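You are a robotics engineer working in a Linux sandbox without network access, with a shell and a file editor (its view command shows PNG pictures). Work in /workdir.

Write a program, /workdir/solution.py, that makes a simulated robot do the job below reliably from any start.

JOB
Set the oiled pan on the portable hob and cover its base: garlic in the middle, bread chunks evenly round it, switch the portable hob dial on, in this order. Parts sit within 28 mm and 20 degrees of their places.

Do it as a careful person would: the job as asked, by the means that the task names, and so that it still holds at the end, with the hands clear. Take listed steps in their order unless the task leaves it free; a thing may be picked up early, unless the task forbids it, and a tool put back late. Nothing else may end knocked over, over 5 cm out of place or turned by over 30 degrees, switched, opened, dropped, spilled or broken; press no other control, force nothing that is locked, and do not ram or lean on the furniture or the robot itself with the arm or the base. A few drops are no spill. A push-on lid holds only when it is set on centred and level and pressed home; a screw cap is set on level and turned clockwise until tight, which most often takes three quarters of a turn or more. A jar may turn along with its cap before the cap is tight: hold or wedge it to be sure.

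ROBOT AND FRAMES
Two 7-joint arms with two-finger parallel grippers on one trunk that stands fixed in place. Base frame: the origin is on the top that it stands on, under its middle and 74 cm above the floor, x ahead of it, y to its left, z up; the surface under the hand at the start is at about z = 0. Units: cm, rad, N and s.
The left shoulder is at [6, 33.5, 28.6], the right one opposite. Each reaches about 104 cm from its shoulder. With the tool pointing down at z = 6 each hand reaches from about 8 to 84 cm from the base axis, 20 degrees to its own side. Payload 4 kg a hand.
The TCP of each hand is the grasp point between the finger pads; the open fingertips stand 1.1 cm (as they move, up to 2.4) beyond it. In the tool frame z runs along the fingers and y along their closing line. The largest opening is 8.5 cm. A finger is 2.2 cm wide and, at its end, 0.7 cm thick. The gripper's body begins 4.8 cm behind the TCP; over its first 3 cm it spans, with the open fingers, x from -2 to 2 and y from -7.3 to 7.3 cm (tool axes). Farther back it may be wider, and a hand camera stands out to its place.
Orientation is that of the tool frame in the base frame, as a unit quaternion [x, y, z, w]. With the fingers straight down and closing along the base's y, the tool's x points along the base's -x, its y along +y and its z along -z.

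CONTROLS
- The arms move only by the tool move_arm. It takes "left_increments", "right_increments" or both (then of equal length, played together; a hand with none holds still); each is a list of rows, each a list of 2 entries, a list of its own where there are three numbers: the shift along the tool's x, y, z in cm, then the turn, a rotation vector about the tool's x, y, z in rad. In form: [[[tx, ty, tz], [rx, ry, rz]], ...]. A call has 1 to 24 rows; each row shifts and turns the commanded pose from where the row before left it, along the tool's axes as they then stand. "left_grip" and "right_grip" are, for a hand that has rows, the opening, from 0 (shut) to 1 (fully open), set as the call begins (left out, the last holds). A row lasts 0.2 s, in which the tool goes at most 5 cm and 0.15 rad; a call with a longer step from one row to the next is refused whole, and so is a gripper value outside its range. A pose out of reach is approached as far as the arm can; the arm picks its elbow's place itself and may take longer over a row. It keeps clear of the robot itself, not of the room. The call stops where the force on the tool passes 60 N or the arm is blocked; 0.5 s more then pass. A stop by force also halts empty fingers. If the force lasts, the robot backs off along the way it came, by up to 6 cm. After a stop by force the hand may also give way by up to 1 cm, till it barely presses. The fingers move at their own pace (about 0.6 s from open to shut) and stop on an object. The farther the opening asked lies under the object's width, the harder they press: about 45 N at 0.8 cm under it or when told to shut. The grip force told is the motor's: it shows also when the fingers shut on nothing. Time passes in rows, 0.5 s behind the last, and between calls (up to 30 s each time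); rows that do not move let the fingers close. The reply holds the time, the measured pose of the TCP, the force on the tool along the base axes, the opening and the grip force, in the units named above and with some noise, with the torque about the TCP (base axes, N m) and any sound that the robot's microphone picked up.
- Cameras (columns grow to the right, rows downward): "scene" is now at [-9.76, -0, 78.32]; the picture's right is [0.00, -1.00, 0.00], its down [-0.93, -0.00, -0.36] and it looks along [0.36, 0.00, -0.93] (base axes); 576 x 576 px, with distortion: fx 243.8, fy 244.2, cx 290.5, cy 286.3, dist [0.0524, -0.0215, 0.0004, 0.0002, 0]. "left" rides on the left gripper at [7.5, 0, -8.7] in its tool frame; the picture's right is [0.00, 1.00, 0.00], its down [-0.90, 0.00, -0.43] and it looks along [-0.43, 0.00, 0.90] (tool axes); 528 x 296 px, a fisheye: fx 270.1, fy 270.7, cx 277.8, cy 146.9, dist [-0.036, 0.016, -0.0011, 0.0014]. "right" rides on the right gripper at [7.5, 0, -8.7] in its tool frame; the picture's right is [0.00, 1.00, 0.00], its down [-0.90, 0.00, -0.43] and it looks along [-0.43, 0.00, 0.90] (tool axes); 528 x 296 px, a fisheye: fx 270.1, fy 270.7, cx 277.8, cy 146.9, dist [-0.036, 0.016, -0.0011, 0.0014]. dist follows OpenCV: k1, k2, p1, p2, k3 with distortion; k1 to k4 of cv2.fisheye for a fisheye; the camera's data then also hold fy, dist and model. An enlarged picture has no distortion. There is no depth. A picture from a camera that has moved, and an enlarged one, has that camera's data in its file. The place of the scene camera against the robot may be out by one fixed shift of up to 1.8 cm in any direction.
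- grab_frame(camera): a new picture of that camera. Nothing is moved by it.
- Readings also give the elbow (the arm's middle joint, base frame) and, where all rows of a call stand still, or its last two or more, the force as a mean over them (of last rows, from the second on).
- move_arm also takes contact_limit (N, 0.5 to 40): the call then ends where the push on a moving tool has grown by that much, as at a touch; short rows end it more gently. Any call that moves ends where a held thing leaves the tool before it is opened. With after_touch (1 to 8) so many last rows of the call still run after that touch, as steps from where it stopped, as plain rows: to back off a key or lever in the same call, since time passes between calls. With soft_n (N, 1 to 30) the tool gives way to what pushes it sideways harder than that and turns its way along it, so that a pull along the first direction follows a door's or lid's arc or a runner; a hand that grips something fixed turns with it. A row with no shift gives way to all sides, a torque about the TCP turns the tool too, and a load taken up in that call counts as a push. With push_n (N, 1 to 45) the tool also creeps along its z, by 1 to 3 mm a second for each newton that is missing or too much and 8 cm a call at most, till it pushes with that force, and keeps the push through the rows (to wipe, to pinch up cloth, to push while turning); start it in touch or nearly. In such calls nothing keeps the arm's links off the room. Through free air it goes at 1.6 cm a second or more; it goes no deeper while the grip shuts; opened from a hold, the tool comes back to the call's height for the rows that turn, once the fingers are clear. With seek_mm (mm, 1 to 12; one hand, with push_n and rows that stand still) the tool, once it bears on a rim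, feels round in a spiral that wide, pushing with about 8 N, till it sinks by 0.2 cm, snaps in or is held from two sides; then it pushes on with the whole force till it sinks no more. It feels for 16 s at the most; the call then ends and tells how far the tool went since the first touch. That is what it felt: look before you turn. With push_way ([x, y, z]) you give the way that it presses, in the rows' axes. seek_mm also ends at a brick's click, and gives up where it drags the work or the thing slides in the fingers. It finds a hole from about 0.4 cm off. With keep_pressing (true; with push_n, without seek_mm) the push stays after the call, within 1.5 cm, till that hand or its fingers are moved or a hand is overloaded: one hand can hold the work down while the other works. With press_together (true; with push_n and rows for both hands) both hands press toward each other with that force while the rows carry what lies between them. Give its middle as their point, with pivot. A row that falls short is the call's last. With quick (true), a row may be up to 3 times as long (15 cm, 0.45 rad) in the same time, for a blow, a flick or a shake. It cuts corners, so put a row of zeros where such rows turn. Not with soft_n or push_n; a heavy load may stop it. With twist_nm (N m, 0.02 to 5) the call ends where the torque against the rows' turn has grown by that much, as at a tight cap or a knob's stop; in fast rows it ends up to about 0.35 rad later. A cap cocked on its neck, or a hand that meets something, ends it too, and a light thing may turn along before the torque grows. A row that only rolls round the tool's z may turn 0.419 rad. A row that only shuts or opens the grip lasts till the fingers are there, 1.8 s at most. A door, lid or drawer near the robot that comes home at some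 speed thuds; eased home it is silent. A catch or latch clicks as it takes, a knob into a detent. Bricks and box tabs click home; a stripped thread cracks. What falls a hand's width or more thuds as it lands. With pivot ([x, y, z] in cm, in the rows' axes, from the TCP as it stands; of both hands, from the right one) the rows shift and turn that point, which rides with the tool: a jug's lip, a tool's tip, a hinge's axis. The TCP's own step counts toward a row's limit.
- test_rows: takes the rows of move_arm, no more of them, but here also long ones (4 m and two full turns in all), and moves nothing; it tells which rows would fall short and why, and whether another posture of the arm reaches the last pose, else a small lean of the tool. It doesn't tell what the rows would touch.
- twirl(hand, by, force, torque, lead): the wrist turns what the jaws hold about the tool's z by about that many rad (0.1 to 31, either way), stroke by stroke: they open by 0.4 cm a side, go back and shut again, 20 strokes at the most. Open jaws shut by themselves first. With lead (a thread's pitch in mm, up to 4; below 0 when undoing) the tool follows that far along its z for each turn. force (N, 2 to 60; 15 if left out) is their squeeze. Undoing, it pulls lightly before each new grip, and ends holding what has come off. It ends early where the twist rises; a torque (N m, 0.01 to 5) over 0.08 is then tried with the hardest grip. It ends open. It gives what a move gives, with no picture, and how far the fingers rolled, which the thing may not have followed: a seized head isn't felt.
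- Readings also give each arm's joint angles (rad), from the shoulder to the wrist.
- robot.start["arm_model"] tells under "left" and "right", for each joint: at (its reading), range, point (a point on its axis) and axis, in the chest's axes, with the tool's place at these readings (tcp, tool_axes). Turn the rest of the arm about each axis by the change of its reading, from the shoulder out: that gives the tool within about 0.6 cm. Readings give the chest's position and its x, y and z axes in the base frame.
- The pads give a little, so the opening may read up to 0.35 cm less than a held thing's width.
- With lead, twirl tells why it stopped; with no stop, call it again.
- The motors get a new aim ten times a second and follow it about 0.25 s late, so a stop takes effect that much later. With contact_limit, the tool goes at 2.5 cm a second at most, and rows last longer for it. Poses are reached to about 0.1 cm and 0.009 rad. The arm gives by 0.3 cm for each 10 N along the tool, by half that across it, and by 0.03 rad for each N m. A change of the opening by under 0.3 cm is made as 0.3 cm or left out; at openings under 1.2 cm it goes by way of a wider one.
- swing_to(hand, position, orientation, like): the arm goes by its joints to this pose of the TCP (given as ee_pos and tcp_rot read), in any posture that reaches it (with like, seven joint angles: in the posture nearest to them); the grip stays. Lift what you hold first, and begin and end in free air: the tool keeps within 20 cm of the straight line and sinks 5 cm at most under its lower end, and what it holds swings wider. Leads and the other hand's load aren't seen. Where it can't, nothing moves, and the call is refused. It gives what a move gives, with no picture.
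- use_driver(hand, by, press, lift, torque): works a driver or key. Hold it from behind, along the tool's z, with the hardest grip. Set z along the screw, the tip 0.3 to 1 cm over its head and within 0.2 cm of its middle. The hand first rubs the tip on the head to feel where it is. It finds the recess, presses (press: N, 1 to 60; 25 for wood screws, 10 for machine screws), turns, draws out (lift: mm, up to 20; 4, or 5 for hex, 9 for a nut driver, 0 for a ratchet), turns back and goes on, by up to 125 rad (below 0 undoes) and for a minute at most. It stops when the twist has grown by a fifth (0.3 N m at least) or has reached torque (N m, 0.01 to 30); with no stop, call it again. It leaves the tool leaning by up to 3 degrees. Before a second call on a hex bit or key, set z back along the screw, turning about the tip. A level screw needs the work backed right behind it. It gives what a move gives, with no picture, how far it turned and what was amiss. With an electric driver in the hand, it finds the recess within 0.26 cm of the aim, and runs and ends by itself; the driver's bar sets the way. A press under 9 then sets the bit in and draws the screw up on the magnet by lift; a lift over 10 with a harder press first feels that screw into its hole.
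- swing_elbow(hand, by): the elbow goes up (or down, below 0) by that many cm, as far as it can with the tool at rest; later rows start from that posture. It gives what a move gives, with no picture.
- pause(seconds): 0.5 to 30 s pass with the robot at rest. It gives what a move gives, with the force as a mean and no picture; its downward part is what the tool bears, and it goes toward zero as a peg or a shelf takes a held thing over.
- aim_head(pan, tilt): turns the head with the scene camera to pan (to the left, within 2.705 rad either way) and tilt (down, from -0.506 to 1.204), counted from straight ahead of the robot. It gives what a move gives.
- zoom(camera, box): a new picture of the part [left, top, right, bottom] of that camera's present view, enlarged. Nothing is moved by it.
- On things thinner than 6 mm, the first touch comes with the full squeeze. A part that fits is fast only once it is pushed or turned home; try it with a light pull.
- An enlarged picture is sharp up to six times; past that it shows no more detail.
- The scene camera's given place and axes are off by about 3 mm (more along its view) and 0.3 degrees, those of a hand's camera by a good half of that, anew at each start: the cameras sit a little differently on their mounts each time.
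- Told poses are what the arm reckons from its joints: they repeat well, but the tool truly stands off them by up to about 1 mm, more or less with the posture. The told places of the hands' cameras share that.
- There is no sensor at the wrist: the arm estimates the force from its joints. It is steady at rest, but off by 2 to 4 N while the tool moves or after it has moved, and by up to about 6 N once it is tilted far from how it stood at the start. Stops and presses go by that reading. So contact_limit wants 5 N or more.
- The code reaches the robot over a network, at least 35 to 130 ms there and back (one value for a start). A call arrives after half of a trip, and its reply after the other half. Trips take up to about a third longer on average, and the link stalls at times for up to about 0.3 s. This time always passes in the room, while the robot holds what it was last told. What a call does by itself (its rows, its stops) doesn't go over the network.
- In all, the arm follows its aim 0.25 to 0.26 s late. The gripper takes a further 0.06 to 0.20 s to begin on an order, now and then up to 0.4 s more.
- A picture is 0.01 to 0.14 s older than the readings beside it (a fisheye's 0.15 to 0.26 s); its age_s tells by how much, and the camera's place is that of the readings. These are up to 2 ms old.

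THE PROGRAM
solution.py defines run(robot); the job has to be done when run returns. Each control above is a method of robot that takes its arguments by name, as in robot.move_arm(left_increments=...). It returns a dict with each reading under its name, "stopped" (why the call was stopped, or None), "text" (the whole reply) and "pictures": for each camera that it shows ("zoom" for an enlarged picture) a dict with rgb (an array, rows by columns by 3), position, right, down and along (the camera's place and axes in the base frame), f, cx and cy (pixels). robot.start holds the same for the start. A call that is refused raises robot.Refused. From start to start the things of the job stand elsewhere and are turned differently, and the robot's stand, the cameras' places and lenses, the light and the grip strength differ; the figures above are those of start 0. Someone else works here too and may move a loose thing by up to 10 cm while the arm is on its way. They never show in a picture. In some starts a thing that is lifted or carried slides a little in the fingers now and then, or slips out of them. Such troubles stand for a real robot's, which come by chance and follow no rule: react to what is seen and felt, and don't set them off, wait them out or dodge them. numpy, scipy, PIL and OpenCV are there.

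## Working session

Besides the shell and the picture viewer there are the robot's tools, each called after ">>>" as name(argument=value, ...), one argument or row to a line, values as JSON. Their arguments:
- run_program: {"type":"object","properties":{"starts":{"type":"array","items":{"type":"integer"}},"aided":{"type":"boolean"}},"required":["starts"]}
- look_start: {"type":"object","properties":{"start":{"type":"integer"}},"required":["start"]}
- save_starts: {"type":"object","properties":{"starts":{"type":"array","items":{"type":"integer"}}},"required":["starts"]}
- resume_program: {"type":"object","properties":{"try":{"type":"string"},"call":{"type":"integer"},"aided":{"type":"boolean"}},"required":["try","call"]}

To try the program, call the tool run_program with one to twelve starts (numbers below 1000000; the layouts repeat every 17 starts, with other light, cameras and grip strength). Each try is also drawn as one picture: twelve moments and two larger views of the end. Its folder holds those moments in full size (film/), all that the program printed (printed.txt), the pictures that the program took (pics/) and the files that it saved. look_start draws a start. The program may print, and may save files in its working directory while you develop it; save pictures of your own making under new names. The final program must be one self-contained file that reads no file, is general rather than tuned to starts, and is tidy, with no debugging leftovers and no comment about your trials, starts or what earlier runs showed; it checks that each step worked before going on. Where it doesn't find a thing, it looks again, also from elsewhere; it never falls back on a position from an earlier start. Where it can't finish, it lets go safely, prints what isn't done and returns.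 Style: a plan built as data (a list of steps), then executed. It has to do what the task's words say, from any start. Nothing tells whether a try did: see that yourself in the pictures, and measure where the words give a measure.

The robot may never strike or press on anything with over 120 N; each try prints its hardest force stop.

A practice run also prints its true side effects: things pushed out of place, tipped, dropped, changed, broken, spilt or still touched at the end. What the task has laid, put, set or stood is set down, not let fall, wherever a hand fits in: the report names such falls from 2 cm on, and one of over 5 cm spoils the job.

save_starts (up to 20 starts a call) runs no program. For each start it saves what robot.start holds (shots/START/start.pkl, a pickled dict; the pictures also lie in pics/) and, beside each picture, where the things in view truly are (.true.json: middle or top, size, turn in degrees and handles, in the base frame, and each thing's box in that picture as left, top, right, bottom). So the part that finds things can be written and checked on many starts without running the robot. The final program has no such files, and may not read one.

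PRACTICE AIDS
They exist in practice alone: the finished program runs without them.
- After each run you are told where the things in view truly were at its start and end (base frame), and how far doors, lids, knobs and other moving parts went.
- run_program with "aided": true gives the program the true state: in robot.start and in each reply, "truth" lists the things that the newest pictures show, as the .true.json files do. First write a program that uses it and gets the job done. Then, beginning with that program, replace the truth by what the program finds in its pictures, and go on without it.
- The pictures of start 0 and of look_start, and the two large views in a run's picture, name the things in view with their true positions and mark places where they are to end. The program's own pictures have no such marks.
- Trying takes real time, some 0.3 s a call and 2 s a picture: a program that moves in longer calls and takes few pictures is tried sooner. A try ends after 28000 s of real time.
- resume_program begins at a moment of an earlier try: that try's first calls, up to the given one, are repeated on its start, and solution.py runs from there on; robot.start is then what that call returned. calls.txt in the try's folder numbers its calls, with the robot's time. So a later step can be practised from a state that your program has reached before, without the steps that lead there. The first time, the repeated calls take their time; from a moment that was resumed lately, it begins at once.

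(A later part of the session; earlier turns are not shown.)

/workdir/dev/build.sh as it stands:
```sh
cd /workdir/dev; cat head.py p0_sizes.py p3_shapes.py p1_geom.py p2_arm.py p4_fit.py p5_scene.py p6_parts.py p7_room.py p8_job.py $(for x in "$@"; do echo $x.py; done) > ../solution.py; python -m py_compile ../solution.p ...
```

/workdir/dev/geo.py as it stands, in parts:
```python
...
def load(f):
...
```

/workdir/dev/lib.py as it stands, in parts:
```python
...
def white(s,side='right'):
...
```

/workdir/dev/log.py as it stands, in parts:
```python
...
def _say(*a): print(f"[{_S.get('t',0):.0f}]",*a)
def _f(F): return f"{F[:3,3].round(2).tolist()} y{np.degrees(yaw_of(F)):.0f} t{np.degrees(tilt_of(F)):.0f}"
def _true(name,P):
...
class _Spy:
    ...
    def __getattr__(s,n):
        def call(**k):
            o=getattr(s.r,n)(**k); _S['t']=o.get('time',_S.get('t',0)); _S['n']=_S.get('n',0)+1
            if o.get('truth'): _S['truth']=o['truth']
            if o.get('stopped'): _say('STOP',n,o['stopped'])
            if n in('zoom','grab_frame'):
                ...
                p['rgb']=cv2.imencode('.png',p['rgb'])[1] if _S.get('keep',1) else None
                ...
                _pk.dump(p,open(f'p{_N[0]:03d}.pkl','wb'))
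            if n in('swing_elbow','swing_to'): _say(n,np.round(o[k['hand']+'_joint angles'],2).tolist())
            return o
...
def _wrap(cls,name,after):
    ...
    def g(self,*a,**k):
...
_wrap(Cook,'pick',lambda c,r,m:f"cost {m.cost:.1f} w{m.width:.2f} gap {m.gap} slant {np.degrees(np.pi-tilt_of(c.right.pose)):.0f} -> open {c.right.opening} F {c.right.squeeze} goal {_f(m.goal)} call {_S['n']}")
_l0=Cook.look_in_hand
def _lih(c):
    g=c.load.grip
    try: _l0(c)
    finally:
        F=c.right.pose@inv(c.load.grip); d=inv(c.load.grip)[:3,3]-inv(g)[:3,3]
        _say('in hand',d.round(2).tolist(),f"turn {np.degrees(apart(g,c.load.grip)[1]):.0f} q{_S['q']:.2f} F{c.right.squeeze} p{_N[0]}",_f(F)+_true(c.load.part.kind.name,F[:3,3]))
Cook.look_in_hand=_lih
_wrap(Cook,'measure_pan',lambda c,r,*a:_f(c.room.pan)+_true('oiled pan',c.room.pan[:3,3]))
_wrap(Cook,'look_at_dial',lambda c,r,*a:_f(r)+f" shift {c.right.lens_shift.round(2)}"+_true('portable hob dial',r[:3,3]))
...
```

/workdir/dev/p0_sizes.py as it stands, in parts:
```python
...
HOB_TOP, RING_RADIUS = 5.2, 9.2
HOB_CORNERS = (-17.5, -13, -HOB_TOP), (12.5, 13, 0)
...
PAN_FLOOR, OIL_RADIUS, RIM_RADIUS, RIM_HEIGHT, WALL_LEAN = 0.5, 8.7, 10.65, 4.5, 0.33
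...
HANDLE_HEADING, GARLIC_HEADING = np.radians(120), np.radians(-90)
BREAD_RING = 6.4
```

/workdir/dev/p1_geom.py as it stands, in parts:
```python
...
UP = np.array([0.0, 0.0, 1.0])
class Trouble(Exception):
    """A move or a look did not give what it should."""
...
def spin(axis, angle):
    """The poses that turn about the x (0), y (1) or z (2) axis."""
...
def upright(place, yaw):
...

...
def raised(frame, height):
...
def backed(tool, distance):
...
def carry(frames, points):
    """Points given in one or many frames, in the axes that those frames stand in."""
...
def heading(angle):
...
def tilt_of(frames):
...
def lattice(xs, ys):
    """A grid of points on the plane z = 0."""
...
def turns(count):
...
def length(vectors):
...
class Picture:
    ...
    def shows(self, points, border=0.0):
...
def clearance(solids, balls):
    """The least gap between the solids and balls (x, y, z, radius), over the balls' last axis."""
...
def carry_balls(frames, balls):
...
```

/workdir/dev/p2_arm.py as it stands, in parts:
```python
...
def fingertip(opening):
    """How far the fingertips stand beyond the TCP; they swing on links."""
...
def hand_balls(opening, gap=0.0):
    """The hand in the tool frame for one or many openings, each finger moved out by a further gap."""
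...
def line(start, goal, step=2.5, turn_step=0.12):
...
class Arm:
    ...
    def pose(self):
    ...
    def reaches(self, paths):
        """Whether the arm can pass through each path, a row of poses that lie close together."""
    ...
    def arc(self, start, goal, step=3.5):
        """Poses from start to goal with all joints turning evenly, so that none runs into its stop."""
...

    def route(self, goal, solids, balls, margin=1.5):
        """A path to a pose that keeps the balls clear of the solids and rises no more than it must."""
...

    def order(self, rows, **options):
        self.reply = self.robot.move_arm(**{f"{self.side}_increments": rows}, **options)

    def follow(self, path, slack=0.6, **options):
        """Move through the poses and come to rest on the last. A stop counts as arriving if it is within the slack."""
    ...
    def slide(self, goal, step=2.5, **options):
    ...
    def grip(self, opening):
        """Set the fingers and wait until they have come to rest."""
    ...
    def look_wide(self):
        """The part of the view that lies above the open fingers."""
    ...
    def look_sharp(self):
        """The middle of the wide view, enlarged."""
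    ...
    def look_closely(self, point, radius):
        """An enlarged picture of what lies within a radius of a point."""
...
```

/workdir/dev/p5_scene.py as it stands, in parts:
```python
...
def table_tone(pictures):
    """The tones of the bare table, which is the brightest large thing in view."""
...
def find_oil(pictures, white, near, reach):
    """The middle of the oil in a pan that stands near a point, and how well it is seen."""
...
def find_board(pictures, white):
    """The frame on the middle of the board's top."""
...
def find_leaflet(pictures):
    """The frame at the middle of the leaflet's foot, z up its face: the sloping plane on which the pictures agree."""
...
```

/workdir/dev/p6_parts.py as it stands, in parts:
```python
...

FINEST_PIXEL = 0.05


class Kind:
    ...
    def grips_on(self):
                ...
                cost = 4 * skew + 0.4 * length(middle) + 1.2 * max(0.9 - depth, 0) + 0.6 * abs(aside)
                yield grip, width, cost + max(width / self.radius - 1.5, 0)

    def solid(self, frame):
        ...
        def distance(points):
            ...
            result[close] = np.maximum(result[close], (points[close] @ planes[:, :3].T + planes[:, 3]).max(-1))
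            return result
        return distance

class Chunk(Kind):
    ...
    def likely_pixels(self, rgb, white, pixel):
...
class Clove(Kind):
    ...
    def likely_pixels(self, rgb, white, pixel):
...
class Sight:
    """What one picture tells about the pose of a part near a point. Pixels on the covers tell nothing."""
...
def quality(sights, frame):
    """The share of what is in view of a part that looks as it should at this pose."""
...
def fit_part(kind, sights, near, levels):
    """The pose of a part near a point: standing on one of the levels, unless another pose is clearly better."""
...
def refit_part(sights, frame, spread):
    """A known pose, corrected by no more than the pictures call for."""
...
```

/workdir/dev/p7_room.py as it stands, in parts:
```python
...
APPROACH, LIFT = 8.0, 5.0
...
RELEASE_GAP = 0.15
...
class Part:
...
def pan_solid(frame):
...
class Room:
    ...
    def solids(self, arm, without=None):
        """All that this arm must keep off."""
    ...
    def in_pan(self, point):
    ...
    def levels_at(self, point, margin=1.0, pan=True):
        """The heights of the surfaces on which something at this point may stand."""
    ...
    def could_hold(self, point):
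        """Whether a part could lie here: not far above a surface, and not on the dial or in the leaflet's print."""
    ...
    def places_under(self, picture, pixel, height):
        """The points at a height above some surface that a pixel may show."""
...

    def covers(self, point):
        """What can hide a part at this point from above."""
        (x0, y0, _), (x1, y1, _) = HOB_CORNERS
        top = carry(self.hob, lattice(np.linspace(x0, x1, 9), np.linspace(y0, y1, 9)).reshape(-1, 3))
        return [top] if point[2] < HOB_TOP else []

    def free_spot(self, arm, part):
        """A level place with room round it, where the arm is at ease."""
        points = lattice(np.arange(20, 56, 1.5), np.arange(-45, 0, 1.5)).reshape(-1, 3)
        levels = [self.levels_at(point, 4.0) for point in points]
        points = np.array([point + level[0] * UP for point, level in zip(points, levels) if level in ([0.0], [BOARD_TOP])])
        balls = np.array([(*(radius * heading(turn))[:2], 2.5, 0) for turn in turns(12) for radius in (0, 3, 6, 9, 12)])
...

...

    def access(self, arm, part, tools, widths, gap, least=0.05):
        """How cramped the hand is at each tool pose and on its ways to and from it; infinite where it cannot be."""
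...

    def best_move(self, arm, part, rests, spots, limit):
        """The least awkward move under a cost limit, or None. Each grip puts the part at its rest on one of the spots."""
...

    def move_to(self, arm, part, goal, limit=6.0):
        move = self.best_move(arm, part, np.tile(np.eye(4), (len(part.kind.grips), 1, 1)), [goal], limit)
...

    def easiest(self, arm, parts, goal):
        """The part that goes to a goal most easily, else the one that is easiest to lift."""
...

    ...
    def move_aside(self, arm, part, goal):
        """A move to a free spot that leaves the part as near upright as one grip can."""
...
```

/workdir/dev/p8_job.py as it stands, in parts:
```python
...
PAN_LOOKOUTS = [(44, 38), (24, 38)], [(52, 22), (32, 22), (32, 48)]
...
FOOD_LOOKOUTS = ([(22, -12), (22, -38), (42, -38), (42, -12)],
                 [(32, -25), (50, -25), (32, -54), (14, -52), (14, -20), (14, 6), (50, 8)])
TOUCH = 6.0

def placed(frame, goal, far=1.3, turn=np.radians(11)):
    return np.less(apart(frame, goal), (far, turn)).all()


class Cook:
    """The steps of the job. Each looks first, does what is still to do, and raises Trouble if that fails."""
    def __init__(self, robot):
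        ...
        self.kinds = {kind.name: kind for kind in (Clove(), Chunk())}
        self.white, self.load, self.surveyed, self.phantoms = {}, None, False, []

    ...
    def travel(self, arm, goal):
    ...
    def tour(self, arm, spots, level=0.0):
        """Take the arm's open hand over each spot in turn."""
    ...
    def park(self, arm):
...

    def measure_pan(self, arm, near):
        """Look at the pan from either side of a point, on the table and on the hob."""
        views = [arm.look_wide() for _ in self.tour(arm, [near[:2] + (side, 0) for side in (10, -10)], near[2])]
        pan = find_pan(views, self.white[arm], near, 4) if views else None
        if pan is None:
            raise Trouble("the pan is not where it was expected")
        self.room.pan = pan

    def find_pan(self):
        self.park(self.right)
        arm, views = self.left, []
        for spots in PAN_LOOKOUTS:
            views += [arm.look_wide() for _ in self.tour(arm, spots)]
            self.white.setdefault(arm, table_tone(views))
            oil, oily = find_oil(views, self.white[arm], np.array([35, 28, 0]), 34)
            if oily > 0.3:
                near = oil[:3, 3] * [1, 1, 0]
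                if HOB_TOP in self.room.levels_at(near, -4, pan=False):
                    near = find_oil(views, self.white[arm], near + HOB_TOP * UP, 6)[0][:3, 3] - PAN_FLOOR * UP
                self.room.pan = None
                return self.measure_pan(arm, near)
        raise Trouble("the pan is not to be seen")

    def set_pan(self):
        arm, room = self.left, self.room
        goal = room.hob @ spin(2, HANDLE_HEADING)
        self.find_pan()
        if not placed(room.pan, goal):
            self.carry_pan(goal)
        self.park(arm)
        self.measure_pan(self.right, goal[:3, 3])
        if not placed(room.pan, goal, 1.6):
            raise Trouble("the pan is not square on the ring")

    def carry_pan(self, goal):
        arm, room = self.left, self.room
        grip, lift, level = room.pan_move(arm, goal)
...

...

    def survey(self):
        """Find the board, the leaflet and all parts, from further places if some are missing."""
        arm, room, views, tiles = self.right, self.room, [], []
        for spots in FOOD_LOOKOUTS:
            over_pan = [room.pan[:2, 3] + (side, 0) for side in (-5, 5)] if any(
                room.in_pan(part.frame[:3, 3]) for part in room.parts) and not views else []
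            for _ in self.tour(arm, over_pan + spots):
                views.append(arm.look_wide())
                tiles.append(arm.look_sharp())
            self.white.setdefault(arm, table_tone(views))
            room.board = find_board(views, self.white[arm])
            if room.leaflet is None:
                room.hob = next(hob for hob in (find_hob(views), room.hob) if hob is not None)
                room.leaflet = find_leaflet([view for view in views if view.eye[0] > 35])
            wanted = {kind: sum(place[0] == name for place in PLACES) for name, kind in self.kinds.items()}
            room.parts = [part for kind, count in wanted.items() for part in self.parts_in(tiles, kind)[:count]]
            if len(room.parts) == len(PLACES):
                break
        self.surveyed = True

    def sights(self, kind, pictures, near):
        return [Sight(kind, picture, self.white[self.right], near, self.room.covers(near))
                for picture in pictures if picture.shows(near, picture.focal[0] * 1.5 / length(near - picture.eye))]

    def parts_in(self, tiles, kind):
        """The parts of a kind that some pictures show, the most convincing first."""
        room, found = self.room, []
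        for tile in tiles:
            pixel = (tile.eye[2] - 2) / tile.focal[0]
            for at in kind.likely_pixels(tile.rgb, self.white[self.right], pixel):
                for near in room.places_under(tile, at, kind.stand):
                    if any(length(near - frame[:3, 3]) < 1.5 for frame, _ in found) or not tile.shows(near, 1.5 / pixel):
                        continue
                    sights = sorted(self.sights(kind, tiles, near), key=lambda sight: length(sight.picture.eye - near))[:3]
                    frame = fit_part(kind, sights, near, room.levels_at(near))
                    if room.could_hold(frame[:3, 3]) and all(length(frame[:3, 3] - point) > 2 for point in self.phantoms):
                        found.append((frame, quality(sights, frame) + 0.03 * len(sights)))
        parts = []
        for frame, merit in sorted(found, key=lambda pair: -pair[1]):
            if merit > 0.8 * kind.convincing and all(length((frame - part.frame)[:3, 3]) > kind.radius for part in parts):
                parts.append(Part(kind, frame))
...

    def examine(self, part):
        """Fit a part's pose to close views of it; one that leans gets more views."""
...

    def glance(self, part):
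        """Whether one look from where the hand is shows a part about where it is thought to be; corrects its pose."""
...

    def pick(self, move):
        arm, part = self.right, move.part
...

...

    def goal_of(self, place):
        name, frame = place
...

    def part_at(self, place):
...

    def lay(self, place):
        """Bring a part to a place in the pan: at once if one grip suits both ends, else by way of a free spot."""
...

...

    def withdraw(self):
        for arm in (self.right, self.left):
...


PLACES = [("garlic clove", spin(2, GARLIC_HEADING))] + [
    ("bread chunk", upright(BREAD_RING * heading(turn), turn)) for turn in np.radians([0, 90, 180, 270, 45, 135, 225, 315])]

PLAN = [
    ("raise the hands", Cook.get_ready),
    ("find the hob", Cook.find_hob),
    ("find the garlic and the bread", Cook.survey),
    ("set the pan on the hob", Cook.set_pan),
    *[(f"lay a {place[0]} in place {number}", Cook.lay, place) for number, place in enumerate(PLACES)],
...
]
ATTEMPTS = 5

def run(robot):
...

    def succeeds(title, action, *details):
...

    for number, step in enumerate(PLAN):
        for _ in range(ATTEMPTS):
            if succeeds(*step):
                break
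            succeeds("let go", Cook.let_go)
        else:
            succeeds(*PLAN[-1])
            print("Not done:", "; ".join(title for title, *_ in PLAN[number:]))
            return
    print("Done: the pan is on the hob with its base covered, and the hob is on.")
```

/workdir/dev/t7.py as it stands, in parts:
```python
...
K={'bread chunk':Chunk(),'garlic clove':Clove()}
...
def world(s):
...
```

```bash
cd /workdir; sed -i 's|cost + max(width / self.radius - 1.5, 0)|cost + 4 * max(width / self.radius - 1.5, 0)|' dev/p6_parts.py; cat > dev/t8.py <<'EOF'
import sys; a=sys.argv; sys.argv=a[:1]; __name__='x'
exec(open('dev/t7.py').read())
room,L,R=world(1); room.pan=room.hob@spin(2,HANDLE_HEADING)
k=K['bread chunk']; g=K['garlic clove']
sl=np.pi-tilt_of(k.grips); sel=np.where((sl<0.6)&(k.costs+2.4*sl**2<3.2))[0]; print(len(sel))
def at(r,a,dy=0,turn=0): return raised(room.hob@upright(r*heading(a),a)@pose((0,dy,0))@spin(2,turn),PAN_FLOOR+k.stand)
def ev(rc,rd,dy=0,tc=0,td=0,a=np.pi/4):
    room.parts=[Part(g,raised(room.hob@spin(2,GARLIC_HEADING),PAN_FLOOR+g.stand))]+[Part(k,at(rc,b,0,tc)) for b in turns(4)]
    goal=at(rd,a,dy,td); S=room.solids(R)
    tools=goal@k.grips[sel]; balls=hand_balls(k.widths[sel],RELEASE_GAP)
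    cl=np.minimum(clearance(S,carry_balls(tools,balls)),clearance(S,carry_balls(backed(tools,2),balls)))
    c=k.costs[sel]+2.4*sl[sel]**2+6*np.maximum(.65-cl,0)**2+np.maximum(.65-cl,0)
    own=clearance([p.kind.solid(p.frame) for p in room.parts],np.pad(carry(goal,k.corners),[(0,0),(0,1)]))
    wall=(pan_solid(room.pan)(carry(raised(goal,.5),k.corners))).min()
    o=np.argsort(c)[:1]
    return f"rc {rc} rd {rd} dy {dy} tc {tc} td {td} own {own:.2f} wall {wall:.2f} n<3.2: {(c<3.2).sum()} "+' '.join(f"[c{c[i]:.1f} cl{cl[i]:.2f} w{k.widths[sel[i]]:.1f} y{k.grips[sel[i]][:3,1].round(2)} sl{np.degrees(sl[sel[i]]):.0f} tip{(k.grips[sel[i]]@[0,0,fingertip(k.widths[sel[i]]),1])[:3].round(1)}]" for i in o)
for rc,rd in ((6.4,6.4),(5.9,5.9),(5.9,6.4),(5.4,6.4),(5.0,6.4),(5.4,6.0),(6.4,5.4)): print(ev(rc,rd))
for dy in (-.4,.4): print(ev(5.6,6.3,dy))
for t in (-.1,.1): print(ev(5.6,6.3,0,t,t))
EOF
python dev/t8.py
```

```text
4466
rc 6.4 rd 6.4 dy 0 tc 0 td 0 own 1.10 wall 0.24 n<3.2: 0 [c3.6 cl0.22 w3.7 y[-0. -1.  0.] sl0 tip[ 0.6 -0.1 -0.6]]
rc 5.9 rd 5.9 dy 0 tc 0 td 0 own 0.72 wall 0.65 n<3.2: 0 [c4.5 cl0.20 w4.7 y[0.93 0.25 0.26] sl15 tip[-0.1 -0.  -0.5]]
rc 5.9 rd 6.4 dy 0 tc 0 td 0 own 0.89 wall 0.24 n<3.2: 4 [c3.0 cl0.33 w3.7 y[-0. -1.  0.] sl0 tip[ 0.6 -0.1 -0.6]]
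rc 5.4 rd 6.4 dy 0 tc 0 td 0 own 0.68 wall 0.24 n<3.2: 6 [c2.5 cl0.36 w3.7 y[-0. -1.  0.] sl0 tip[ 0.6 -0.1 -0.9]]
rc 5.0 rd 6.4 dy 0 tc 0 td 0 own 0.52 wall 0.24 n<3.2: 8 [c2.5 cl0.46 w3.7 y[-0. -1.  0.] sl0 tip[ 0.6 -0.1 -0.6]]
rc 5.4 rd 6.0 dy 0 tc 0 td 0 own 0.54 wall 0.61 n<3.2: 0 [c4.2 cl0.09 w3.7 y[-0. -1.  0.] sl0 tip[ 0.6 -0.1 -0.9]]
rc 6.4 rd 5.4 dy 0 tc 0 td 0 own 0.77 wall 0.65 n<3.2: 10 [c2.5 cl0.43 w4.4 y[0.87 0.5  0.  ] sl15 tip[-0.4  0.3 -0.8]]
rc 5.6 rd 6.3 dy -0.4 tc 0 td 0 own 0.35 wall 0.28 n<3.2: 0 [c3.6 cl0.12 w3.7 y[-0. -1.  0.] sl0 tip[ 0.6 -0.1 -1.2]]
rc 5.6 rd 6.3 dy 0.4 tc 0 td 0 own 0.83 wall 0.36 n<3.2: 0 [c4.0 cl0.07 w3.7 y[-0. -1.  0.] sl0 tip[ 0.6 -0.1 -1.2]]
rc 5.6 rd 6.3 dy 0 tc -0.1 td -0.1 own 0.79 wall 0.40 n<3.2: 0 [c3.9 cl0.18 w3.7 y[-0. -1.  0.] sl0 tip[ 0.6 -0.1 -0.6]]
rc 5.6 rd 6.3 dy 0 tc 0.1 td 0.1 own 0.62 wall 0.27 n<3.2: 0 [c4.7 cl0.06 w3.7 y[-0. -1.  0.] sl0 tip[ 0.6 -0.1 -0.6]]
```

```bash
cd /workdir; python - <<'EOF'
def sub(f,old,new):
    s=open(f).read(); assert s.count(old)==1,(f,old,s.count(old)); open(f,'w').write(s.replace(old,new))
def cut(f,a,b,new):
    s=open(f).read(); i=s.index(a); j=s.index(b,i) if b else len(s); open(f,'w').write(s[:i]+new+s[j:])
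sub('dev/p0_sizes.py','BREAD_RING = 6.4','BREAD_PLACES = [(5.55, turn) for turn in (0, 90, 180, 270)] + [(6.3, turn) for turn in (45, 135, 225, 315)]')
cut('dev/p2_arm.py','    def route(','    def order(','''    def route(self, goal, solids, balls, margin=2.5):
        """A path to a pose that rises no more than it must to keep the balls clear; only near its ends may it be tight."""
        start = self.pose
        ends = np.array([start, goal])
        gaps = clearance(solids, carry_balls(ends, balls))
        for up, down in sorted(product((0, 3, 7, 12, 20, 28), repeat=2), key=sum) if gaps[1] > 0 else ():
            first, last = raised(start, up), raised(goal, down)
            legs = [line(start, first) if up else [], self.arc(first, last), line(last, goal) if down else []]
            path = np.array(sum(legs, []))
            needs = np.minimum(margin, (gaps - 0.3 + 0.2 * length(path[:, None, :3, 3] - ends[:, :3, 3])).min(1))
            if (all(self.reaches(leg) for leg in legs[::2] if leg) and self.reaches([last])
                    and (clearance(solids, carry_balls(path, balls)) >= needs).all()):
                return list(path)
        raise Trouble(f"the {self.side} arm has no free way")

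''')
sub('dev/p6_parts.py','            return result\n        return distance','            return result + PART_GIVE\n        return distance')
sub('dev/p6_parts.py','FINEST_PIXEL = 0.05\n','FINEST_PIXEL = 0.05\nPART_GIVE = 0.25\n')
f='dev/p7_room.py'
cut(f,'    def covers(','    def free_spot(','''    def covers(self, point):
        """The outlines of things that can hide a part at this point, or be taken for a piece of it."""
        (x0, y0, _), (x1, y1, _) = HOB_CORNERS
        found = [carry(part.frame, part.kind.corners) for part in self.parts if 2.4 < length(part.frame[:3, 3] - point) < 7.5]
        if point[2] < HOB_TOP:
            found.append(carry(self.hob, lattice(np.linspace(x0, x1, 9), np.linspace(y0, y1, 9)).reshape(-1, 3)))
        if self.pan is not None and not self.in_pan(point):
            found.append(carry(self.pan, RIM_RADIUS * heading(turns(24)) + RIM_HEIGHT * UP))
        return found

''')
sub(f,'gap, least=0.05):','gap, least=0.15):')
cut(f,'    def move_to(','    def easiest(','''    def move_to(self, arm, part, goal, limit=5.0):
        """A move that sets the part level on its goal, or just beside it where the neighbours crowd that."""
        spots = goal @ pose([(0, 0, 0), (0, 0.25, 0), (0, -0.25, 0), (-0.5, 0, 0), (0, 0.6, 0), (0, -0.6, 0)])
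        corners = np.pad(part.kind.corners, [(0, 0), (0, 1)])
        free = clearance(self.solids(arm, part), carry_balls(raised(spots, 0.4), corners)) > PART_GIVE
        return self.best_move(arm, part, np.tile(np.eye(4), (len(part.kind.grips), 1, 1)), spots[free], limit)

''')
f='dev/p8_job.py'
sub(f,'''turn=np.radians(11)):''','''turn=np.radians(12)):''')
sub(f,'''        self.white, self.load, self.surveyed, self.phantoms = {}, None, False, []''','''        self.white, self.load, self.surveyed = {}, None, False''')
cut(f,'    def measure_pan(','    def carry_pan(','''    def measure_pan(self, arm, near):
        """Whether views from either side of a point show the pan there; notes its pose."""
        views = [arm.look_wide() for _ in self.tour(arm, [near[:2] + (side, 0) for side in (10, -10)], near[2])]
        pan = find_pan(views, self.white[arm], near, 4) if views else None
        if pan is not None:
            self.room.pan = pan
        return pan is not None

    def find_pan(self):
        self.park(self.right)
        arm, views = self.left, []
        for spots in PAN_LOOKOUTS:
            views += [arm.look_wide() for _ in self.tour(arm, spots)]
            self.white.setdefault(arm, table_tone(views))
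            oil, oily = find_oil(views, self.white[arm], np.array([35, 28, 0]), 34)
            near = oil[:3, 3] * [1, 1, 0]
            if HOB_TOP in self.room.levels_at(near, -4, pan=False):
                near = find_oil(views, self.white[arm], near + HOB_TOP * UP, 6)[0][:3, 3] - PAN_FLOOR * UP
            if self.measure_pan(arm, near):
                return
        raise Trouble("the pan is not to be seen")

    def pan_is_set(self):
        hob = self.room.hob
        return self.measure_pan(self.right, hob[:3, 3]) and placed(self.room.pan, hob @ spin(2, HANDLE_HEADING), 1.8)

    def set_pan(self):
        goal = self.room.hob @ spin(2, HANDLE_HEADING)
        self.find_pan()
        if not placed(self.room.pan, goal, 0.8, 0.1):
            self.carry_pan(goal)
        self.park(self.left)
        if not self.pan_is_set():
            raise Trouble("the pan is not square on the ring")

''')
cut(f,'    def survey(','    def examine(','''    def survey(self):
        """Find the board, the leaflet and all parts, from further places if some are missing."""
        arm, room, views, tiles = self.right, self.room, [], []
        over_pan = [room.pan[:2, 3] + (side, 0) for side in (-5, 5)] if room.pan is not None else []
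        for spots in (over_pan + FOOD_LOOKOUTS[0], FOOD_LOOKOUTS[1]):
            for _ in self.tour(arm, spots):
                views.append(arm.look_wide())
                tiles.append(arm.look_sharp())
            self.white.setdefault(arm, table_tone(views))
            room.board = find_board(views, self.white[arm])
            if room.leaflet is None:
                room.leaflet = find_leaflet([view for view in views if view.eye[0] > 35])
            wanted = {kind: sum(place[0] == name for place in PLACES) for name, kind in self.kinds.items()}
            room.parts = [part for kind, count in wanted.items() for part in self.parts_in(tiles, kind, count)]
            if len(room.parts) == len(PLACES):
                break
        self.surveyed = True

    def sights(self, kind, pictures, near, most=4):
        showing = [picture for picture in pictures if picture.shows(near, picture.focal[0] * 1.5 / length(near - picture.eye))]
        return [Sight(kind, picture, self.white[self.right], near, self.room.covers(near))
                for picture in sorted(showing, key=lambda picture: length(picture.eye - near))[:most]]

    def parts_in(self, tiles, kind, count):
        """The most convincing parts of a kind that some pictures show: where they were last seen, or anywhere else."""
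        room, found = self.room, []
        for frame in [part.frame for part in room.parts if part.kind is kind]:
            if sights := self.sights(kind, tiles, frame[:3, 3], 3):
                again = refit_part(sights, frame, [0.2, 0.2, 0, 0, 0, 0.12])
                if quality(sights, again) > kind.convincing:
                    found.append((frame if placed(again, frame, 0.4, 0.17) else again, quality(sights, again) + 0.1))
        for tile in tiles if len(found) < count else ():
            pixel = (tile.eye[2] - 2) / tile.focal[0]
            for at in kind.likely_pixels(tile.rgb, self.white[self.right], pixel):
                for near in room.places_under(tile, at, kind.stand):
                    if any(length(near - frame[:3, 3]) < 1.5 for frame, _ in found) or not tile.shows(near, 1.5 / pixel):
                        continue
                    sights = self.sights(kind, tiles, near, 3)
                    frame = sights and fit_part(kind, sights, near, room.levels_at(near))
                    if sights and room.could_hold(frame[:3, 3]):
                        found.append((frame, quality(sights, frame) + 0.03 * len(sights)))
        parts = []
        for frame, merit in sorted(found, key=lambda pair: -pair[1]):
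            if merit > 0.8 * kind.convincing and all(length((frame - part.frame)[:3, 3]) > kind.radius for part in parts):
                parts.append(Part(kind, frame))
        return parts[:count]

''')
cut(f,'    def pick(','    def goal_of(','''    def reach_for(self, move):
        """Bring the open fingers before a part; tells whether it still lies as it did when the move was planned."""
        arm, part, planned = self.right, move.part, move.part.frame
        arm.grip(move.width + 2 * move.gap)
        self.travel(arm, backed(planned @ move.grip, APPROACH))
        if not self.glance(part):
            self.examine(part)
            self.travel(arm, backed(planned @ move.grip, APPROACH))
        return placed(part.frame, planned, 0.7, 0.25)

    def pick(self, move):
        arm, part = self.right, move.part
        tool = part.frame @ move.grip
        arm.slide(backed(tool, 3.5))
        arm.slide(tool, slack=0.35, contact_limit=TOUCH)
        for squeeze in (0.33, 0.66, 1.0):
            arm.grip(move.width - squeeze)
            if arm.squeeze > 2:
                break
        if arm.squeeze < 0.8:
            raise Trouble(f"the fingers found no {part.kind.name}")
        self.load = move
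        arm.slide(raised(arm.pose, LIFT), 1.5)

    def look_in_hand(self):
        arm, move = self.right, self.load
        frame = arm.pose @ inv(move.grip)
        picture = arm.look_closely(frame[:3, 3], 4.2)
        if arm.squeeze < 0.3:
            raise Trouble(f"the {move.part.kind.name} has slipped")

    def put(self, goal):
        """Set the part in the hand down at a pose, and take the fingers off it."""
        arm, move = self.right, self.load
        self.travel(arm, raised(goal @ move.grip, LIFT))
        self.look_in_hand()
        tool = raised(goal @ move.grip, 0.1)
        arm.slide(raised(tool, 3.0))
        arm.slide(tool, 0.4, slack=1.5, contact_limit=TOUCH)
        for gap in (RELEASE_GAP, 0.3, 0.5):
            arm.grip(max(move.width + 2 * gap, arm.opening + 0.35))
            if arm.squeeze < 0.3:
                break
        move.part.frame, self.load = goal, None
        arm.follow(line(arm.pose, backed(arm.pose, 3), 1.2) + line(backed(arm.pose, 3), backed(arm.pose, APPROACH)))

''')
cut(f,'    def lay(','    def withdraw(','''    def take_stock(self):
        if not self.pan_is_set():
            self.set_pan()
        self.survey()

    def lay(self, place):
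        """Bring a part to a place in the pan: at once if one grip suits both ends, else by way of a free spot."""
        if not self.surveyed:
            self.take_stock()
        arm, room, goal, aside = self.right, self.room, self.goal_of(place), None
        for _ in range(8):
            if self.part_at(place):
                return
            settled = [self.part_at(other) for other in PLACES]
            spare = [part for part in room.parts if part not in settled]
            in_the_way = [part for part in spare if length((part.frame - goal)[:2, 3]) < 4]
            choice = in_the_way or [part for part in spare if part.kind.name == place[0]]
            if not choice:
                raise Trouble(f"no {place[0]} is to be seen")
            part = room.easiest(arm, choice, goal)
            if part is not aside:
                self.examine(part)
            if self.part_at(place):
                return
            direct = part.kind.name == place[0] and room.move_to(arm, part, goal, 8.0 if part is aside else 5.0)
            move = direct or room.move_aside(arm, part, goal)
            if not move:
                raise Trouble(f"the fingers cannot get at a {part.kind.name}")
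            if self.reach_for(move):
                self.pick(move)
                self.put(move.goal)
                if not direct or not self.glance(part):
                    self.examine(part)
                    aside = part
        raise Trouble(f"the {place[0]} does not stay in its place")

    def check_base(self):
        """Look at the pan and all that is in it afresh, and put right what has shifted."""
        self.take_stock()
        for place in PLACES:
            self.lay(place)

    # ---- after trouble, and at the end

    def let_go(self):
        """Put back what the right hand holds, and draw both hands up."""
        self.surveyed = False
        if self.load and self.right.squeeze > 0.3:
            self.put(self.load.part.frame)
        self.load = None
        for arm in (self.left, self.right):
            if arm.pose[2, 3] < 18:
                arm.grip(arm.opening + 0.5)
                arm.slide(backed(arm.pose, 5), slack=np.inf)
                arm.slide(raised(arm.pose, max(24 - arm.pose[2, 3], 1)), slack=np.inf)

''')
sub(f,'''upright(BREAD_RING * heading(turn), turn)) for turn in np.radians([0, 90, 180, 270, 45, 135, 225, 315])]''','''spin(2, np.radians(turn)) @ pose((radius, 0, 0))) for radius, turn in BREAD_PLACES]''')
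cut(f,'    for number, step in enumerate(PLAN):','    print("Done','''    for number, step in enumerate(PLAN):
        if not succeeds(*step) and not any(succeeds(*LET_GO) and succeeds(*step) for _ in range(RETRIES)):
            if succeeds(*LET_GO):
                succeeds(*PLAN[-1])
            print("Not done:", "; ".join(title for title, *_ in PLAN[number:]))
            return
''')
sub(f,'ATTEMPTS = 5','LET_GO = "let go", Cook.let_go\nRETRIES = 5')
f='dev/log.py'
cut(f,'_l0=Cook.look_in_hand','_wrap(Cook,\'measure_pan\'','''_l0=Cook.look_in_hand
def _lih(c):
    try: _l0(c)
    finally:
        F=c.right.pose@inv(c.load.grip)
        _say('in hand',f"F{c.right.squeeze} p{_N[0]}",_f(F)+_true(c.load.part.kind.name,F[:3,3]))
Cook.look_in_hand=_lih
''')
sub(f,"lambda c,r,*a:_f(c.room.pan)+_true('oiled pan',c.room.pan[:3,3])","lambda c,r,*a:r and _f(c.room.pan)+_true('oiled pan',c.room.pan[:3,3]) or 'NONE'")
sub(f,"if n in('swing_elbow','swing_to'): _say","if n in('swing_to',) and 0: _say")
EOF
sh dev/build.sh log
```

```text
1476 ../solution.py
```

>>> run_program(
  starts=[1],
  aided=true,
)

```text
start 1: the program ran to its end; ended at 881 s after 451 calls; force stops 0; side effects: none; picture: runs/015_start1/film.png
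truly, at the start (base frame, cm): oiled pan middle [34.7, 34.1, 3.3], turned -70.0 degrees; garlic clove middle [44.0, -13.5, 2.5], turned -6.0 degrees; bread chunk middle [33.0, -20.5, 3.1], turned -23.0 degrees; bread chunk middle [19.0, -12.6, 1.5], turned 0.0 degrees; bread chunk middle [35.6, -12.4, 3.1], turned -6.0 degrees; bread chunk middle [21.5, -34.0, 1.5], turned -66.0 degrees; bread chunk middle [32.2, -36.7, 1.5], turned 136.0 degrees; bread chunk middle [21.0, -19.4, 1.5], turned -107.0 degrees; bread chunk middle [43.1, -19.8, 3.1], turned 91.0 degrees; bread chunk middle [40.5, -34.7, 1.5], turned -66.0 degrees; portable hob dial middle [23.8, 1.9, 6.3], turned to 0.0 degrees (shut 0.0, open 90.0); leaflet middle [59.6, -26.4, 13.3], turned -88.0 degrees; bread board middle [35.3, -20.0, 0.8], turned -90.0 degrees
truly, at the end (base frame, cm): oiled pan middle [36.0, 14.5, 8.5], turned -151.0 degrees; garlic clove middle [39.3, 9.1, 6.6], turned -88.0 degrees; bread chunk middle [38.8, 3.5, 7.2], turned -88.0 degrees; bread chunk middle [44.1, 13.2, 7.2], turned 44.0 degrees; bread chunk middle [44.3, 8.8, 7.2], turned -3.0 degrees; bread chunk middle [34.5, 4.9, 7.2], turned -133.0 degrees; bread chunk middle [35.4, 13.2, 7.2], turned 140.0 degrees; bread chunk middle [43.4, 4.2, 7.2], turned -46.0 degrees; bread chunk middle [39.6, 14.8, 7.2], turned 90.0 degrees; bread chunk middle [33.4, 9.5, 7.2], turned -177.0 degrees; portable hob dial middle [23.8, 1.9, 6.3], turned to 0.0 degrees (shut 0.0, open 90.0); bread board middle [35.3, -20.0, 0.8], turned -90.0 degrees
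truly, parts that move: portable hob dial turns from 0 (shut) to 90 (open) degrees: 0 at the start, 0 to 0 on the way, 0 at the end
0 
[721] pick cost 2.1 w4.37 gap 0.7 slant 15 -> open 3.56 F 6.3 goal [38.0, -18.0, 3.1] y-67 t0 call 354 
[722] STOP move_arm stopped in row 6 (right hand): the held thing left the tool; the commanded pose is now the measured one
lay a bread chunk in place 8: the right arm ended 5.5 cm and 0.19 rad short (stopped in row 6 (right hand): the held thing left the tool; the commanded pose is now the measured one)
[734] measure_pan [39.16, 9.0, 5.2] y118 t0 TRUE [36.0, 14.5, 8.5] y-151.0 t0 
[753] survey (8s) shift [ 0.1  -0.02  0.03] hob [39.0, 8.6, 5.2] y0 t0 board [35.5, -19.8, 1.6] y0 t0 leaflet [50.01, -25.25, 0.0] y2 t27 call 382
    g[39.2, 9.2, 6.6]y-88 | b[39.5, 14.8, 7.2]y91 | b[35.3, 13.4, 7.2]y137 | b[33.4, 9.6, 7.2]y-178 | b[43.9, 13.2, 7.2]y50 | b[34.6, 5.0, 7.2]y-133 | b[32.1, -23.8, 3.4]y-152 t101 | b[44.4, 9.1, 7.2]y-11 | b[38.8, 3.6, 7.2]y-88
[776] examine [32.06, -23.84, 3.17] y-146 t98 q0.87 TRUE [32.0, -23.9, 3.1] y-149.0 t101 
[788] glance True [32.11, -24.04, 3.17] y-142 t98 q0.73 p120 TRUE [32.0, -23.9, 3.1] y-149.0 t101 
[797] pick cost 7.3 w5.37 gap 0.7 slant 50 -> open 4.76 F 2.3 goal [38.0, -18.0, 3.98] y-65 t32 call 398 
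[803] in hand F2.7 p121 [37.98, -17.99, 8.98] y-65 t32 TRUE [37.8, -18.0, 9.2] y-74.0 t33
[815] examine [39.41, -17.27, 3.13] y-62 t0 q0.91 TRUE [39.4, -17.4, 3.1] y-67.0 t0 
[831] glance True [39.46, -17.31, 3.13] y-66 t0 q0.99 p124 TRUE [39.4, -17.4, 3.1] y-67.0 t0 
[838] pick cost 2.2 w3.67 gap 0.7 slant 0 -> open 3.4 F 2.3 goal [43.46, 4.39, 7.2] y-47 t0 call 418 
[841] in hand F2.0 p125 [43.44, 4.43, 12.17] y-47 t0 TRUE [43.3, 4.3, 12.1] y-47.0 t0
[849] glance True [43.41, 4.41, 7.2] y-51 t0 q0.98 p126 TRUE [43.4, 4.2, 7.2] y-46.0 t0 
[856] measure_pan [39.16, 9.08, 5.2] y118 t0 TRUE [36.0, 14.5, 8.5] y-151.0 t0 
[874] survey (2s) shift [ 0.1  -0.02  0.03] hob [39.0, 8.6, 5.2] y0 t0 board [35.5, -19.8, 1.6] y0 t0 leaflet [50.01, -25.25, 0.0] y2 t27 call 449
    g[39.2, 9.2, 6.6]y-88 | b[33.4, 9.6, 7.2]y-178 | b[39.5, 14.8, 7.2]y91 | b[43.9, 13.2, 7.2]y50 | b[43.4, 4.4, 7.2]y-51 | b[35.3, 13.4, 7.2]y137 | b[44.4, 9.1, 7.2]y-11 | b[34.6, 5.0, 7.2]y-133 | b[38.8, 3.6, 7.2]y-88
switch the hob on: the right arm has no free way
switch the hob on: the right arm has no free way
switch the hob on: the right arm has no free way
switch the hob on: the right arm has no free way
switch the hob on: the right arm has no free way
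switch the hob on: the right arm has no free way
Not done: switch the hob on; draw the hands back
```

```bash
cd /workdir; head -c 11000 runs/015_start1/printed.txt | grep -v '^    g' | cut -c1-190
```

```text
[31] look_at_dial [23.64, 2.07, 7.3] y42 t0 shift [0. 0. 0.] TRUE [23.8, 1.9, 6.3] yNone tNone 
[41] look_at_dial [23.85, 2.01, 7.3] y44 t0 shift [0. 0. 0.] TRUE [23.8, 1.9, 6.3] yNone tNone 
[56] survey (18s) shift [ 0.1  -0.02  0.03] hob [39.0, 8.6, 5.2] y0 t0 board [35.5, -19.8, 1.6] y0 t0 leaflet [50.01, -25.25, 0.0] y2 t27 call 30
[89] measure_pan [41.04, 36.53, 0.0] y-160 t0 TRUE [34.7, 34.1, 3.3] y-70.0 t0 
[116] lower_pan [39.04, 8.59, 5.2] y120 t0 
[135] measure_pan [39.24, 9.08, 5.2] y118 t0 TRUE [36.0, 14.5, 8.5] y-151.0 t0 
[144] examine [44.1, -13.42, 2.41] y-6 t0 q1.26 TRUE [44.0, -13.5, 2.5] y-6.0 t0 
[151] glance True [44.03, -13.45, 2.41] y-6 t0 q1.26 p22 TRUE [44.0, -13.5, 2.5] y-6.0 t0 
[158] pick cost 1.6 w2.26 gap 0.7 slant 0 -> open 2.2 F 4.4 goal [39.24, 9.08, 6.55] y-92 t0 call 70 
[165] in hand F4.0 p23 [39.17, 9.08, 11.58] y-92 t0 TRUE [39.2, 9.1, 11.7] y-88.0 t3
[172] glance True [39.22, 9.23, 6.55] y-88 t0 q1.31 p24 TRUE [39.3, 9.1, 6.6] y-88.0 t0 
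[180] examine [35.57, -12.29, 3.16] y-6 t0 q0.96 TRUE [35.6, -12.4, 3.1] y-6.0 t0 
[188] glance True [35.61, -12.3, 3.16] y-5 t0 q0.92 p27 TRUE [35.6, -12.4, 3.1] y-6.0 t0 
[197] pick cost 1.6 w4.23 gap 0.7 slant 0 -> open 3.72 F 3.8 goal [44.29, 8.9, 7.2] y-2 t0 call 91 
[201] in hand F3.7 p28 [44.16, 8.94, 12.26] y-2 t0 TRUE [44.2, 8.8, 12.1] y-3.0 t1
[208] glance True [44.29, 8.86, 7.2] y1 t0 q0.93 p29 TRUE [44.3, 8.8, 7.2] y-3.0 t0 
[217] examine [43.02, -19.79, 3.07] y89 t0 q0.94 TRUE [43.1, -19.8, 3.1] y91.0 t0 
[229] glance True [43.04, -19.83, 3.07] y90 t0 q0.95 p32 TRUE [43.1, -19.8, 3.1] y91.0 t0 
[239] pick cost 1.6 w3.67 gap 0.7 slant 0 -> open 3.2 F 6.2 goal [39.43, 14.63, 7.2] y88 t0 call 114 
[244] in hand F6.1 p33 [39.44, 14.61, 12.15] y88 t0 TRUE [39.5, 14.6, 12.2] y88.0 t1
[251] glance True [39.47, 14.8, 7.2] y91 t0 q0.93 p34 TRUE [39.6, 14.8, 7.2] y90.0 t0 
[261] examine [40.63, -34.56, 1.51] y-65 t0 q0.95 TRUE [40.5, -34.7, 1.5] y-66.0 t0 
[268] glance True [40.6, -34.58, 1.51] y-68 t0 q0.93 p37 TRUE [40.5, -34.7, 1.5] y-66.0 t0 
lay a bread chunk in place 3: the fingers found no bread chunk
[289] measure_pan [39.16, 9.08, 5.2] y118 t0 TRUE [36.0, 14.5, 8.5] y-151.0 t0 
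[307] survey (15s) shift [ 0.1  -0.02  0.03] hob [39.0, 8.6, 5.2] y0 t0 board [35.5, -19.8, 1.6] y0 t0 leaflet [50.01, -25.25, 0.0] y2 t27 call 160
[334] examine [37.17, -43.54, 1.49] y-78 t0 q0.95 TRUE [37.1, -43.7, 1.5] y-77.0 t0 
[341] glance True [37.14, -43.48, 1.49] y-82 t0 q0.97 p54 TRUE [37.1, -43.7, 1.5] y-77.0 t0 
[350] pick cost 1.6 w3.67 gap 0.7 slant 0 -> open 3.16 F 5.2 goal [33.61, 9.27, 7.2] y178 t0 call 174 
[362] in hand F3.8 p55 [33.72, 9.22, 12.29] y178 t0 TRUE [33.5, 9.4, 12.0] y-177.0 t1
[369] glance True [33.41, 9.56, 7.2] y-178 t0 q0.94 p56 TRUE [33.4, 9.5, 7.2] y-177.0 t0 
[378] examine [33.0, -20.39, 3.11] y-21 t0 q0.95 TRUE [33.0, -20.5, 3.1] y-23.0 t0 
[389] glance True [33.05, -20.35, 3.11] y-25 t0 q0.97 p59 TRUE [33.0, -20.5, 3.1] y-23.0 t0 
[396] pick cost 1.6 w3.67 gap 0.7 slant 0 -> open 3.4 F 1.7 goal [38.97, 3.53, 7.2] y-92 t0 call 196 
[402] in hand F1.8 p60 [38.96, 3.59, 12.1] y-92 t0 TRUE [38.8, 3.5, 12.0] y-89.0 t0
[409] glance True [38.81, 3.64, 7.2] y-88 t0 q0.97 p61 TRUE [38.8, 3.5, 7.2] y-88.0 t0 
[431] examine [18.96, -12.45, 1.46] y-1 t0 q0.93 TRUE [19.0, -12.6, 1.5] y0.0 t0 
[439] glance True [18.85, -12.48, 1.46] y3 t0 q0.94 p64 TRUE [19.0, -12.6, 1.5] y0.0 t0 
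[450] pick cost 4.1 w3.67 gap 0.7 slant 15 -> open 3.2 F 6.5 goal [43.94, 13.19, 7.2] y43 t0 call 219 
[456] in hand F5.7 p65 [44.0, 13.15, 12.17] y43 t0 TRUE [44.2, 13.2, 12.2] y40.0 t0
[463] glance True [43.92, 13.18, 7.2] y50 t0 q0.85 p66 TRUE [44.1, 13.2, 7.2] y44.0 t0 
[482] examine [32.16, -36.7, 1.5] y135 t0 q0.92 TRUE [32.2, -36.7, 1.5] y136.0 t0 
[491] glance True [32.16, -36.61, 1.5] y131 t0 q0.94 p69 TRUE [32.2, -36.7, 1.5] y136.0 t0 
[500] pick cost 4.1 w4.37 gap 0.7 slant 15 -> open 3.76 F 2.3 goal [35.2, 13.32, 7.2] y133 t0 call 242 
[507] in hand F2.6 p70 [35.29, 13.22, 12.17] y133 t0 TRUE [35.4, 13.2, 12.0] y139.0 t3
[515] glance True [35.35, 13.44, 7.2] y137 t0 q0.91 p71 TRUE [35.4, 13.2, 7.2] y140.0 t0 
[531] examine [21.07, -19.31, 1.45] y-108 t0 q0.95 TRUE [21.0, -19.4, 1.5] y-107.0 t0 
[544] glance True [21.07, -19.3, 1.45] y-109 t0 q0.95 p74 TRUE [21.0, -19.4, 1.5] y-107.0 t0 
[551] STOP move_arm stopped in row 3 (right hand): the held thing left the tool; the commanded pose is now the measured one
lay a bread chunk in place 7: the right arm ended 3.0 cm and 0.00 rad short (stopped in row 3 (right hand): the held thing left the tool; the commanded pose is now the measured one)
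[552] in hand F1.5 p75 [21.03, -19.3, 6.46] y-109 t0 TRUE [20.9, -19.2, 6.4] y-103.0 t6
[572] measure_pan [39.16, 9.08, 5.2] y118 t0 TRUE [36.0, 14.5, 8.5] y-151.0 t0 
[590] survey (2s) shift [ 0.1  -0.02  0.03] hob [39.0, 8.6, 5.2] y0 t0 board [35.5, -19.8, 1.6] y0 t0 leaflet [50.01, -25.25, 0.0] y2 t27 call 296
[609] examine [21.48, -33.92, 1.48] y-67 t0 q0.94 TRUE [21.5, -34.0, 1.5] y-66.0 t0 
[620] glance True [21.52, -33.87, 1.48] y-59 t0 q0.94 p92 TRUE [21.5, -34.0, 1.5] y-66.0 t0 
[630] pick cost 2.5 w4.37 gap 0.7 slant 30 -> open 3.8 F 3.1 goal [38.0, -18.0, 3.1] y-165 t0 call 310 
[634] in hand F3.5 p93 [37.95, -18.0, 7.91] y-165 t0 TRUE [37.8, -17.8, 7.8] y-172.0 t2
[648] examine [37.84, -17.76, 3.11] y-173 t0 q0.96 TRUE [37.8, -17.8, 3.1] y-171.0 t0 
[657] glance True [37.83, -17.78, 3.11] y-174 t0 q0.99 p96 TRUE [37.8, -17.8, 3.1] y-171.0 t0 
[663] STOP move_arm stopped in row 3 (right hand): the held thing left the tool; the commanded pose is now the measured one
[668] pick cost 2.3 w3.67 gap 0.7 slant 0 -> open 2.92 F 8.2 goal [34.55, 4.78, 7.2] y-137 t0 call 330 
[672] in hand F7.4 p97 [34.57, 4.77, 12.19] y-137 t0 TRUE [34.5, 4.9, 12.2] y-132.0 t1
[680] glance True [34.58, 5.03, 7.2] y-133 t0 q0.91 p98 TRUE [34.5, 4.9, 7.2] y-133.0 t0 
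[696] examine [20.98, -19.23, 1.48] y-103 t0 q0.96 TRUE [21.0, -19.3, 1.5] y-103.0 t0 
[709] glance True [20.91, -19.25, 1.48] y-105 t0 q0.93 p101 TRUE [21.0, -19.3, 1.5] y-103.0 t0 
[721] pick cost 2.1 w4.37 gap 0.7 slant 15 -> open 3.56 F 6.3 goal [38.0, -18.0, 3.1] y-67 t0 call 354 
[722] STOP move_arm stopped in row 6 (right hand): the held thing left the tool; the commanded pose is now the measured one
lay a bread chunk in place 8: the right arm ended 5.5 cm and 0.19 rad short (stopped in row 6 (right hand): the held thing left the tool; the commanded pose is now the measured one)
[734] measure_pan [39.16, 9.0, 5.2] y118 t0 TRUE [36.0, 14.5, 8.5] y-151.0 t0 
[753] survey (8s) shift [ 0.1  -0.02  0.03] hob [39.0, 8.6, 5.2] y0 t0 board [35.5, -19.8, 1.6] y0 t0 leaflet [50.01, -25.25, 0.0] y2 t27 call 382
[776] examine [32.06, -23.84, 3.17] y-146 t98 q0.87 TRUE [32.0, -23.9, 3.1] y-149.0 t101 
[788] glance True [32.11, -24.04, 3.17] y-142 t98 q0.73 p120 TRUE [32.0, -23.9, 3.1] y-149.0 t101 
[797] pick cost 7.3 w5.37 gap 0.7 slant 50 -> open 4.76 F 2.3 goal [38.0, -18.0, 3.98] y-65 t32 call 398 
[803] in hand F2.7 p121 [37.98, -17.99, 8.98] y-65 t32 TRUE [37.8, -18.0, 9.2] y-74.0 t33
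[815] examine [39.41, -17.27, 3.13] y-62 t0 q0.91 TRUE [39.4, -17.4, 3.1] y-67.0 t0 
[831] glance True [39.46, -17.31, 3.13] y-66 t0 q0.99 p124 TRUE [39.4, -17.4, 3.1] y-67.0 t0 
[838] pick cost 2.2 w3.67 gap 0.7 slant 0 -> open 3.4 F 2.3 goal [43.46, 4.39, 7.2] y-47 t0 call 418 
[841] in hand F2.0 p125 [43.44, 4.43, 12.17] y-47 t0 TRUE [43.3, 4.3, 12.1] y-47.0 t0
[849] glance True [43.41, 4.41, 7.2] y-51 t0 q0.98 p126 TRUE [43.4, 4.2, 7.2] y-46.0 t0 
[856] measure_pan [39.16, 9.08, 5.2] y118 t0 TRUE [36.0, 14.5, 8.5] y-151.0 t0 
[874] survey (2s) shift [ 0.1  -0.02  0.03] hob [39.0, 8.6, 5.2] y0 t0 board [35.5, -19.8, 1.6] y0 t0 leaflet [50.01, -25.25, 0.0] y2 t27 call 449
switch the hob on: the right arm has no free way
switch the hob on: the right arm has no free way
switch the hob on: the right arm has no free way
switch the hob on: the right arm has no free way
switch the hob on: the right arm has no free way
switch the hob on: the right arm has no free way
Not done: switch the hob on; draw the hands back
```

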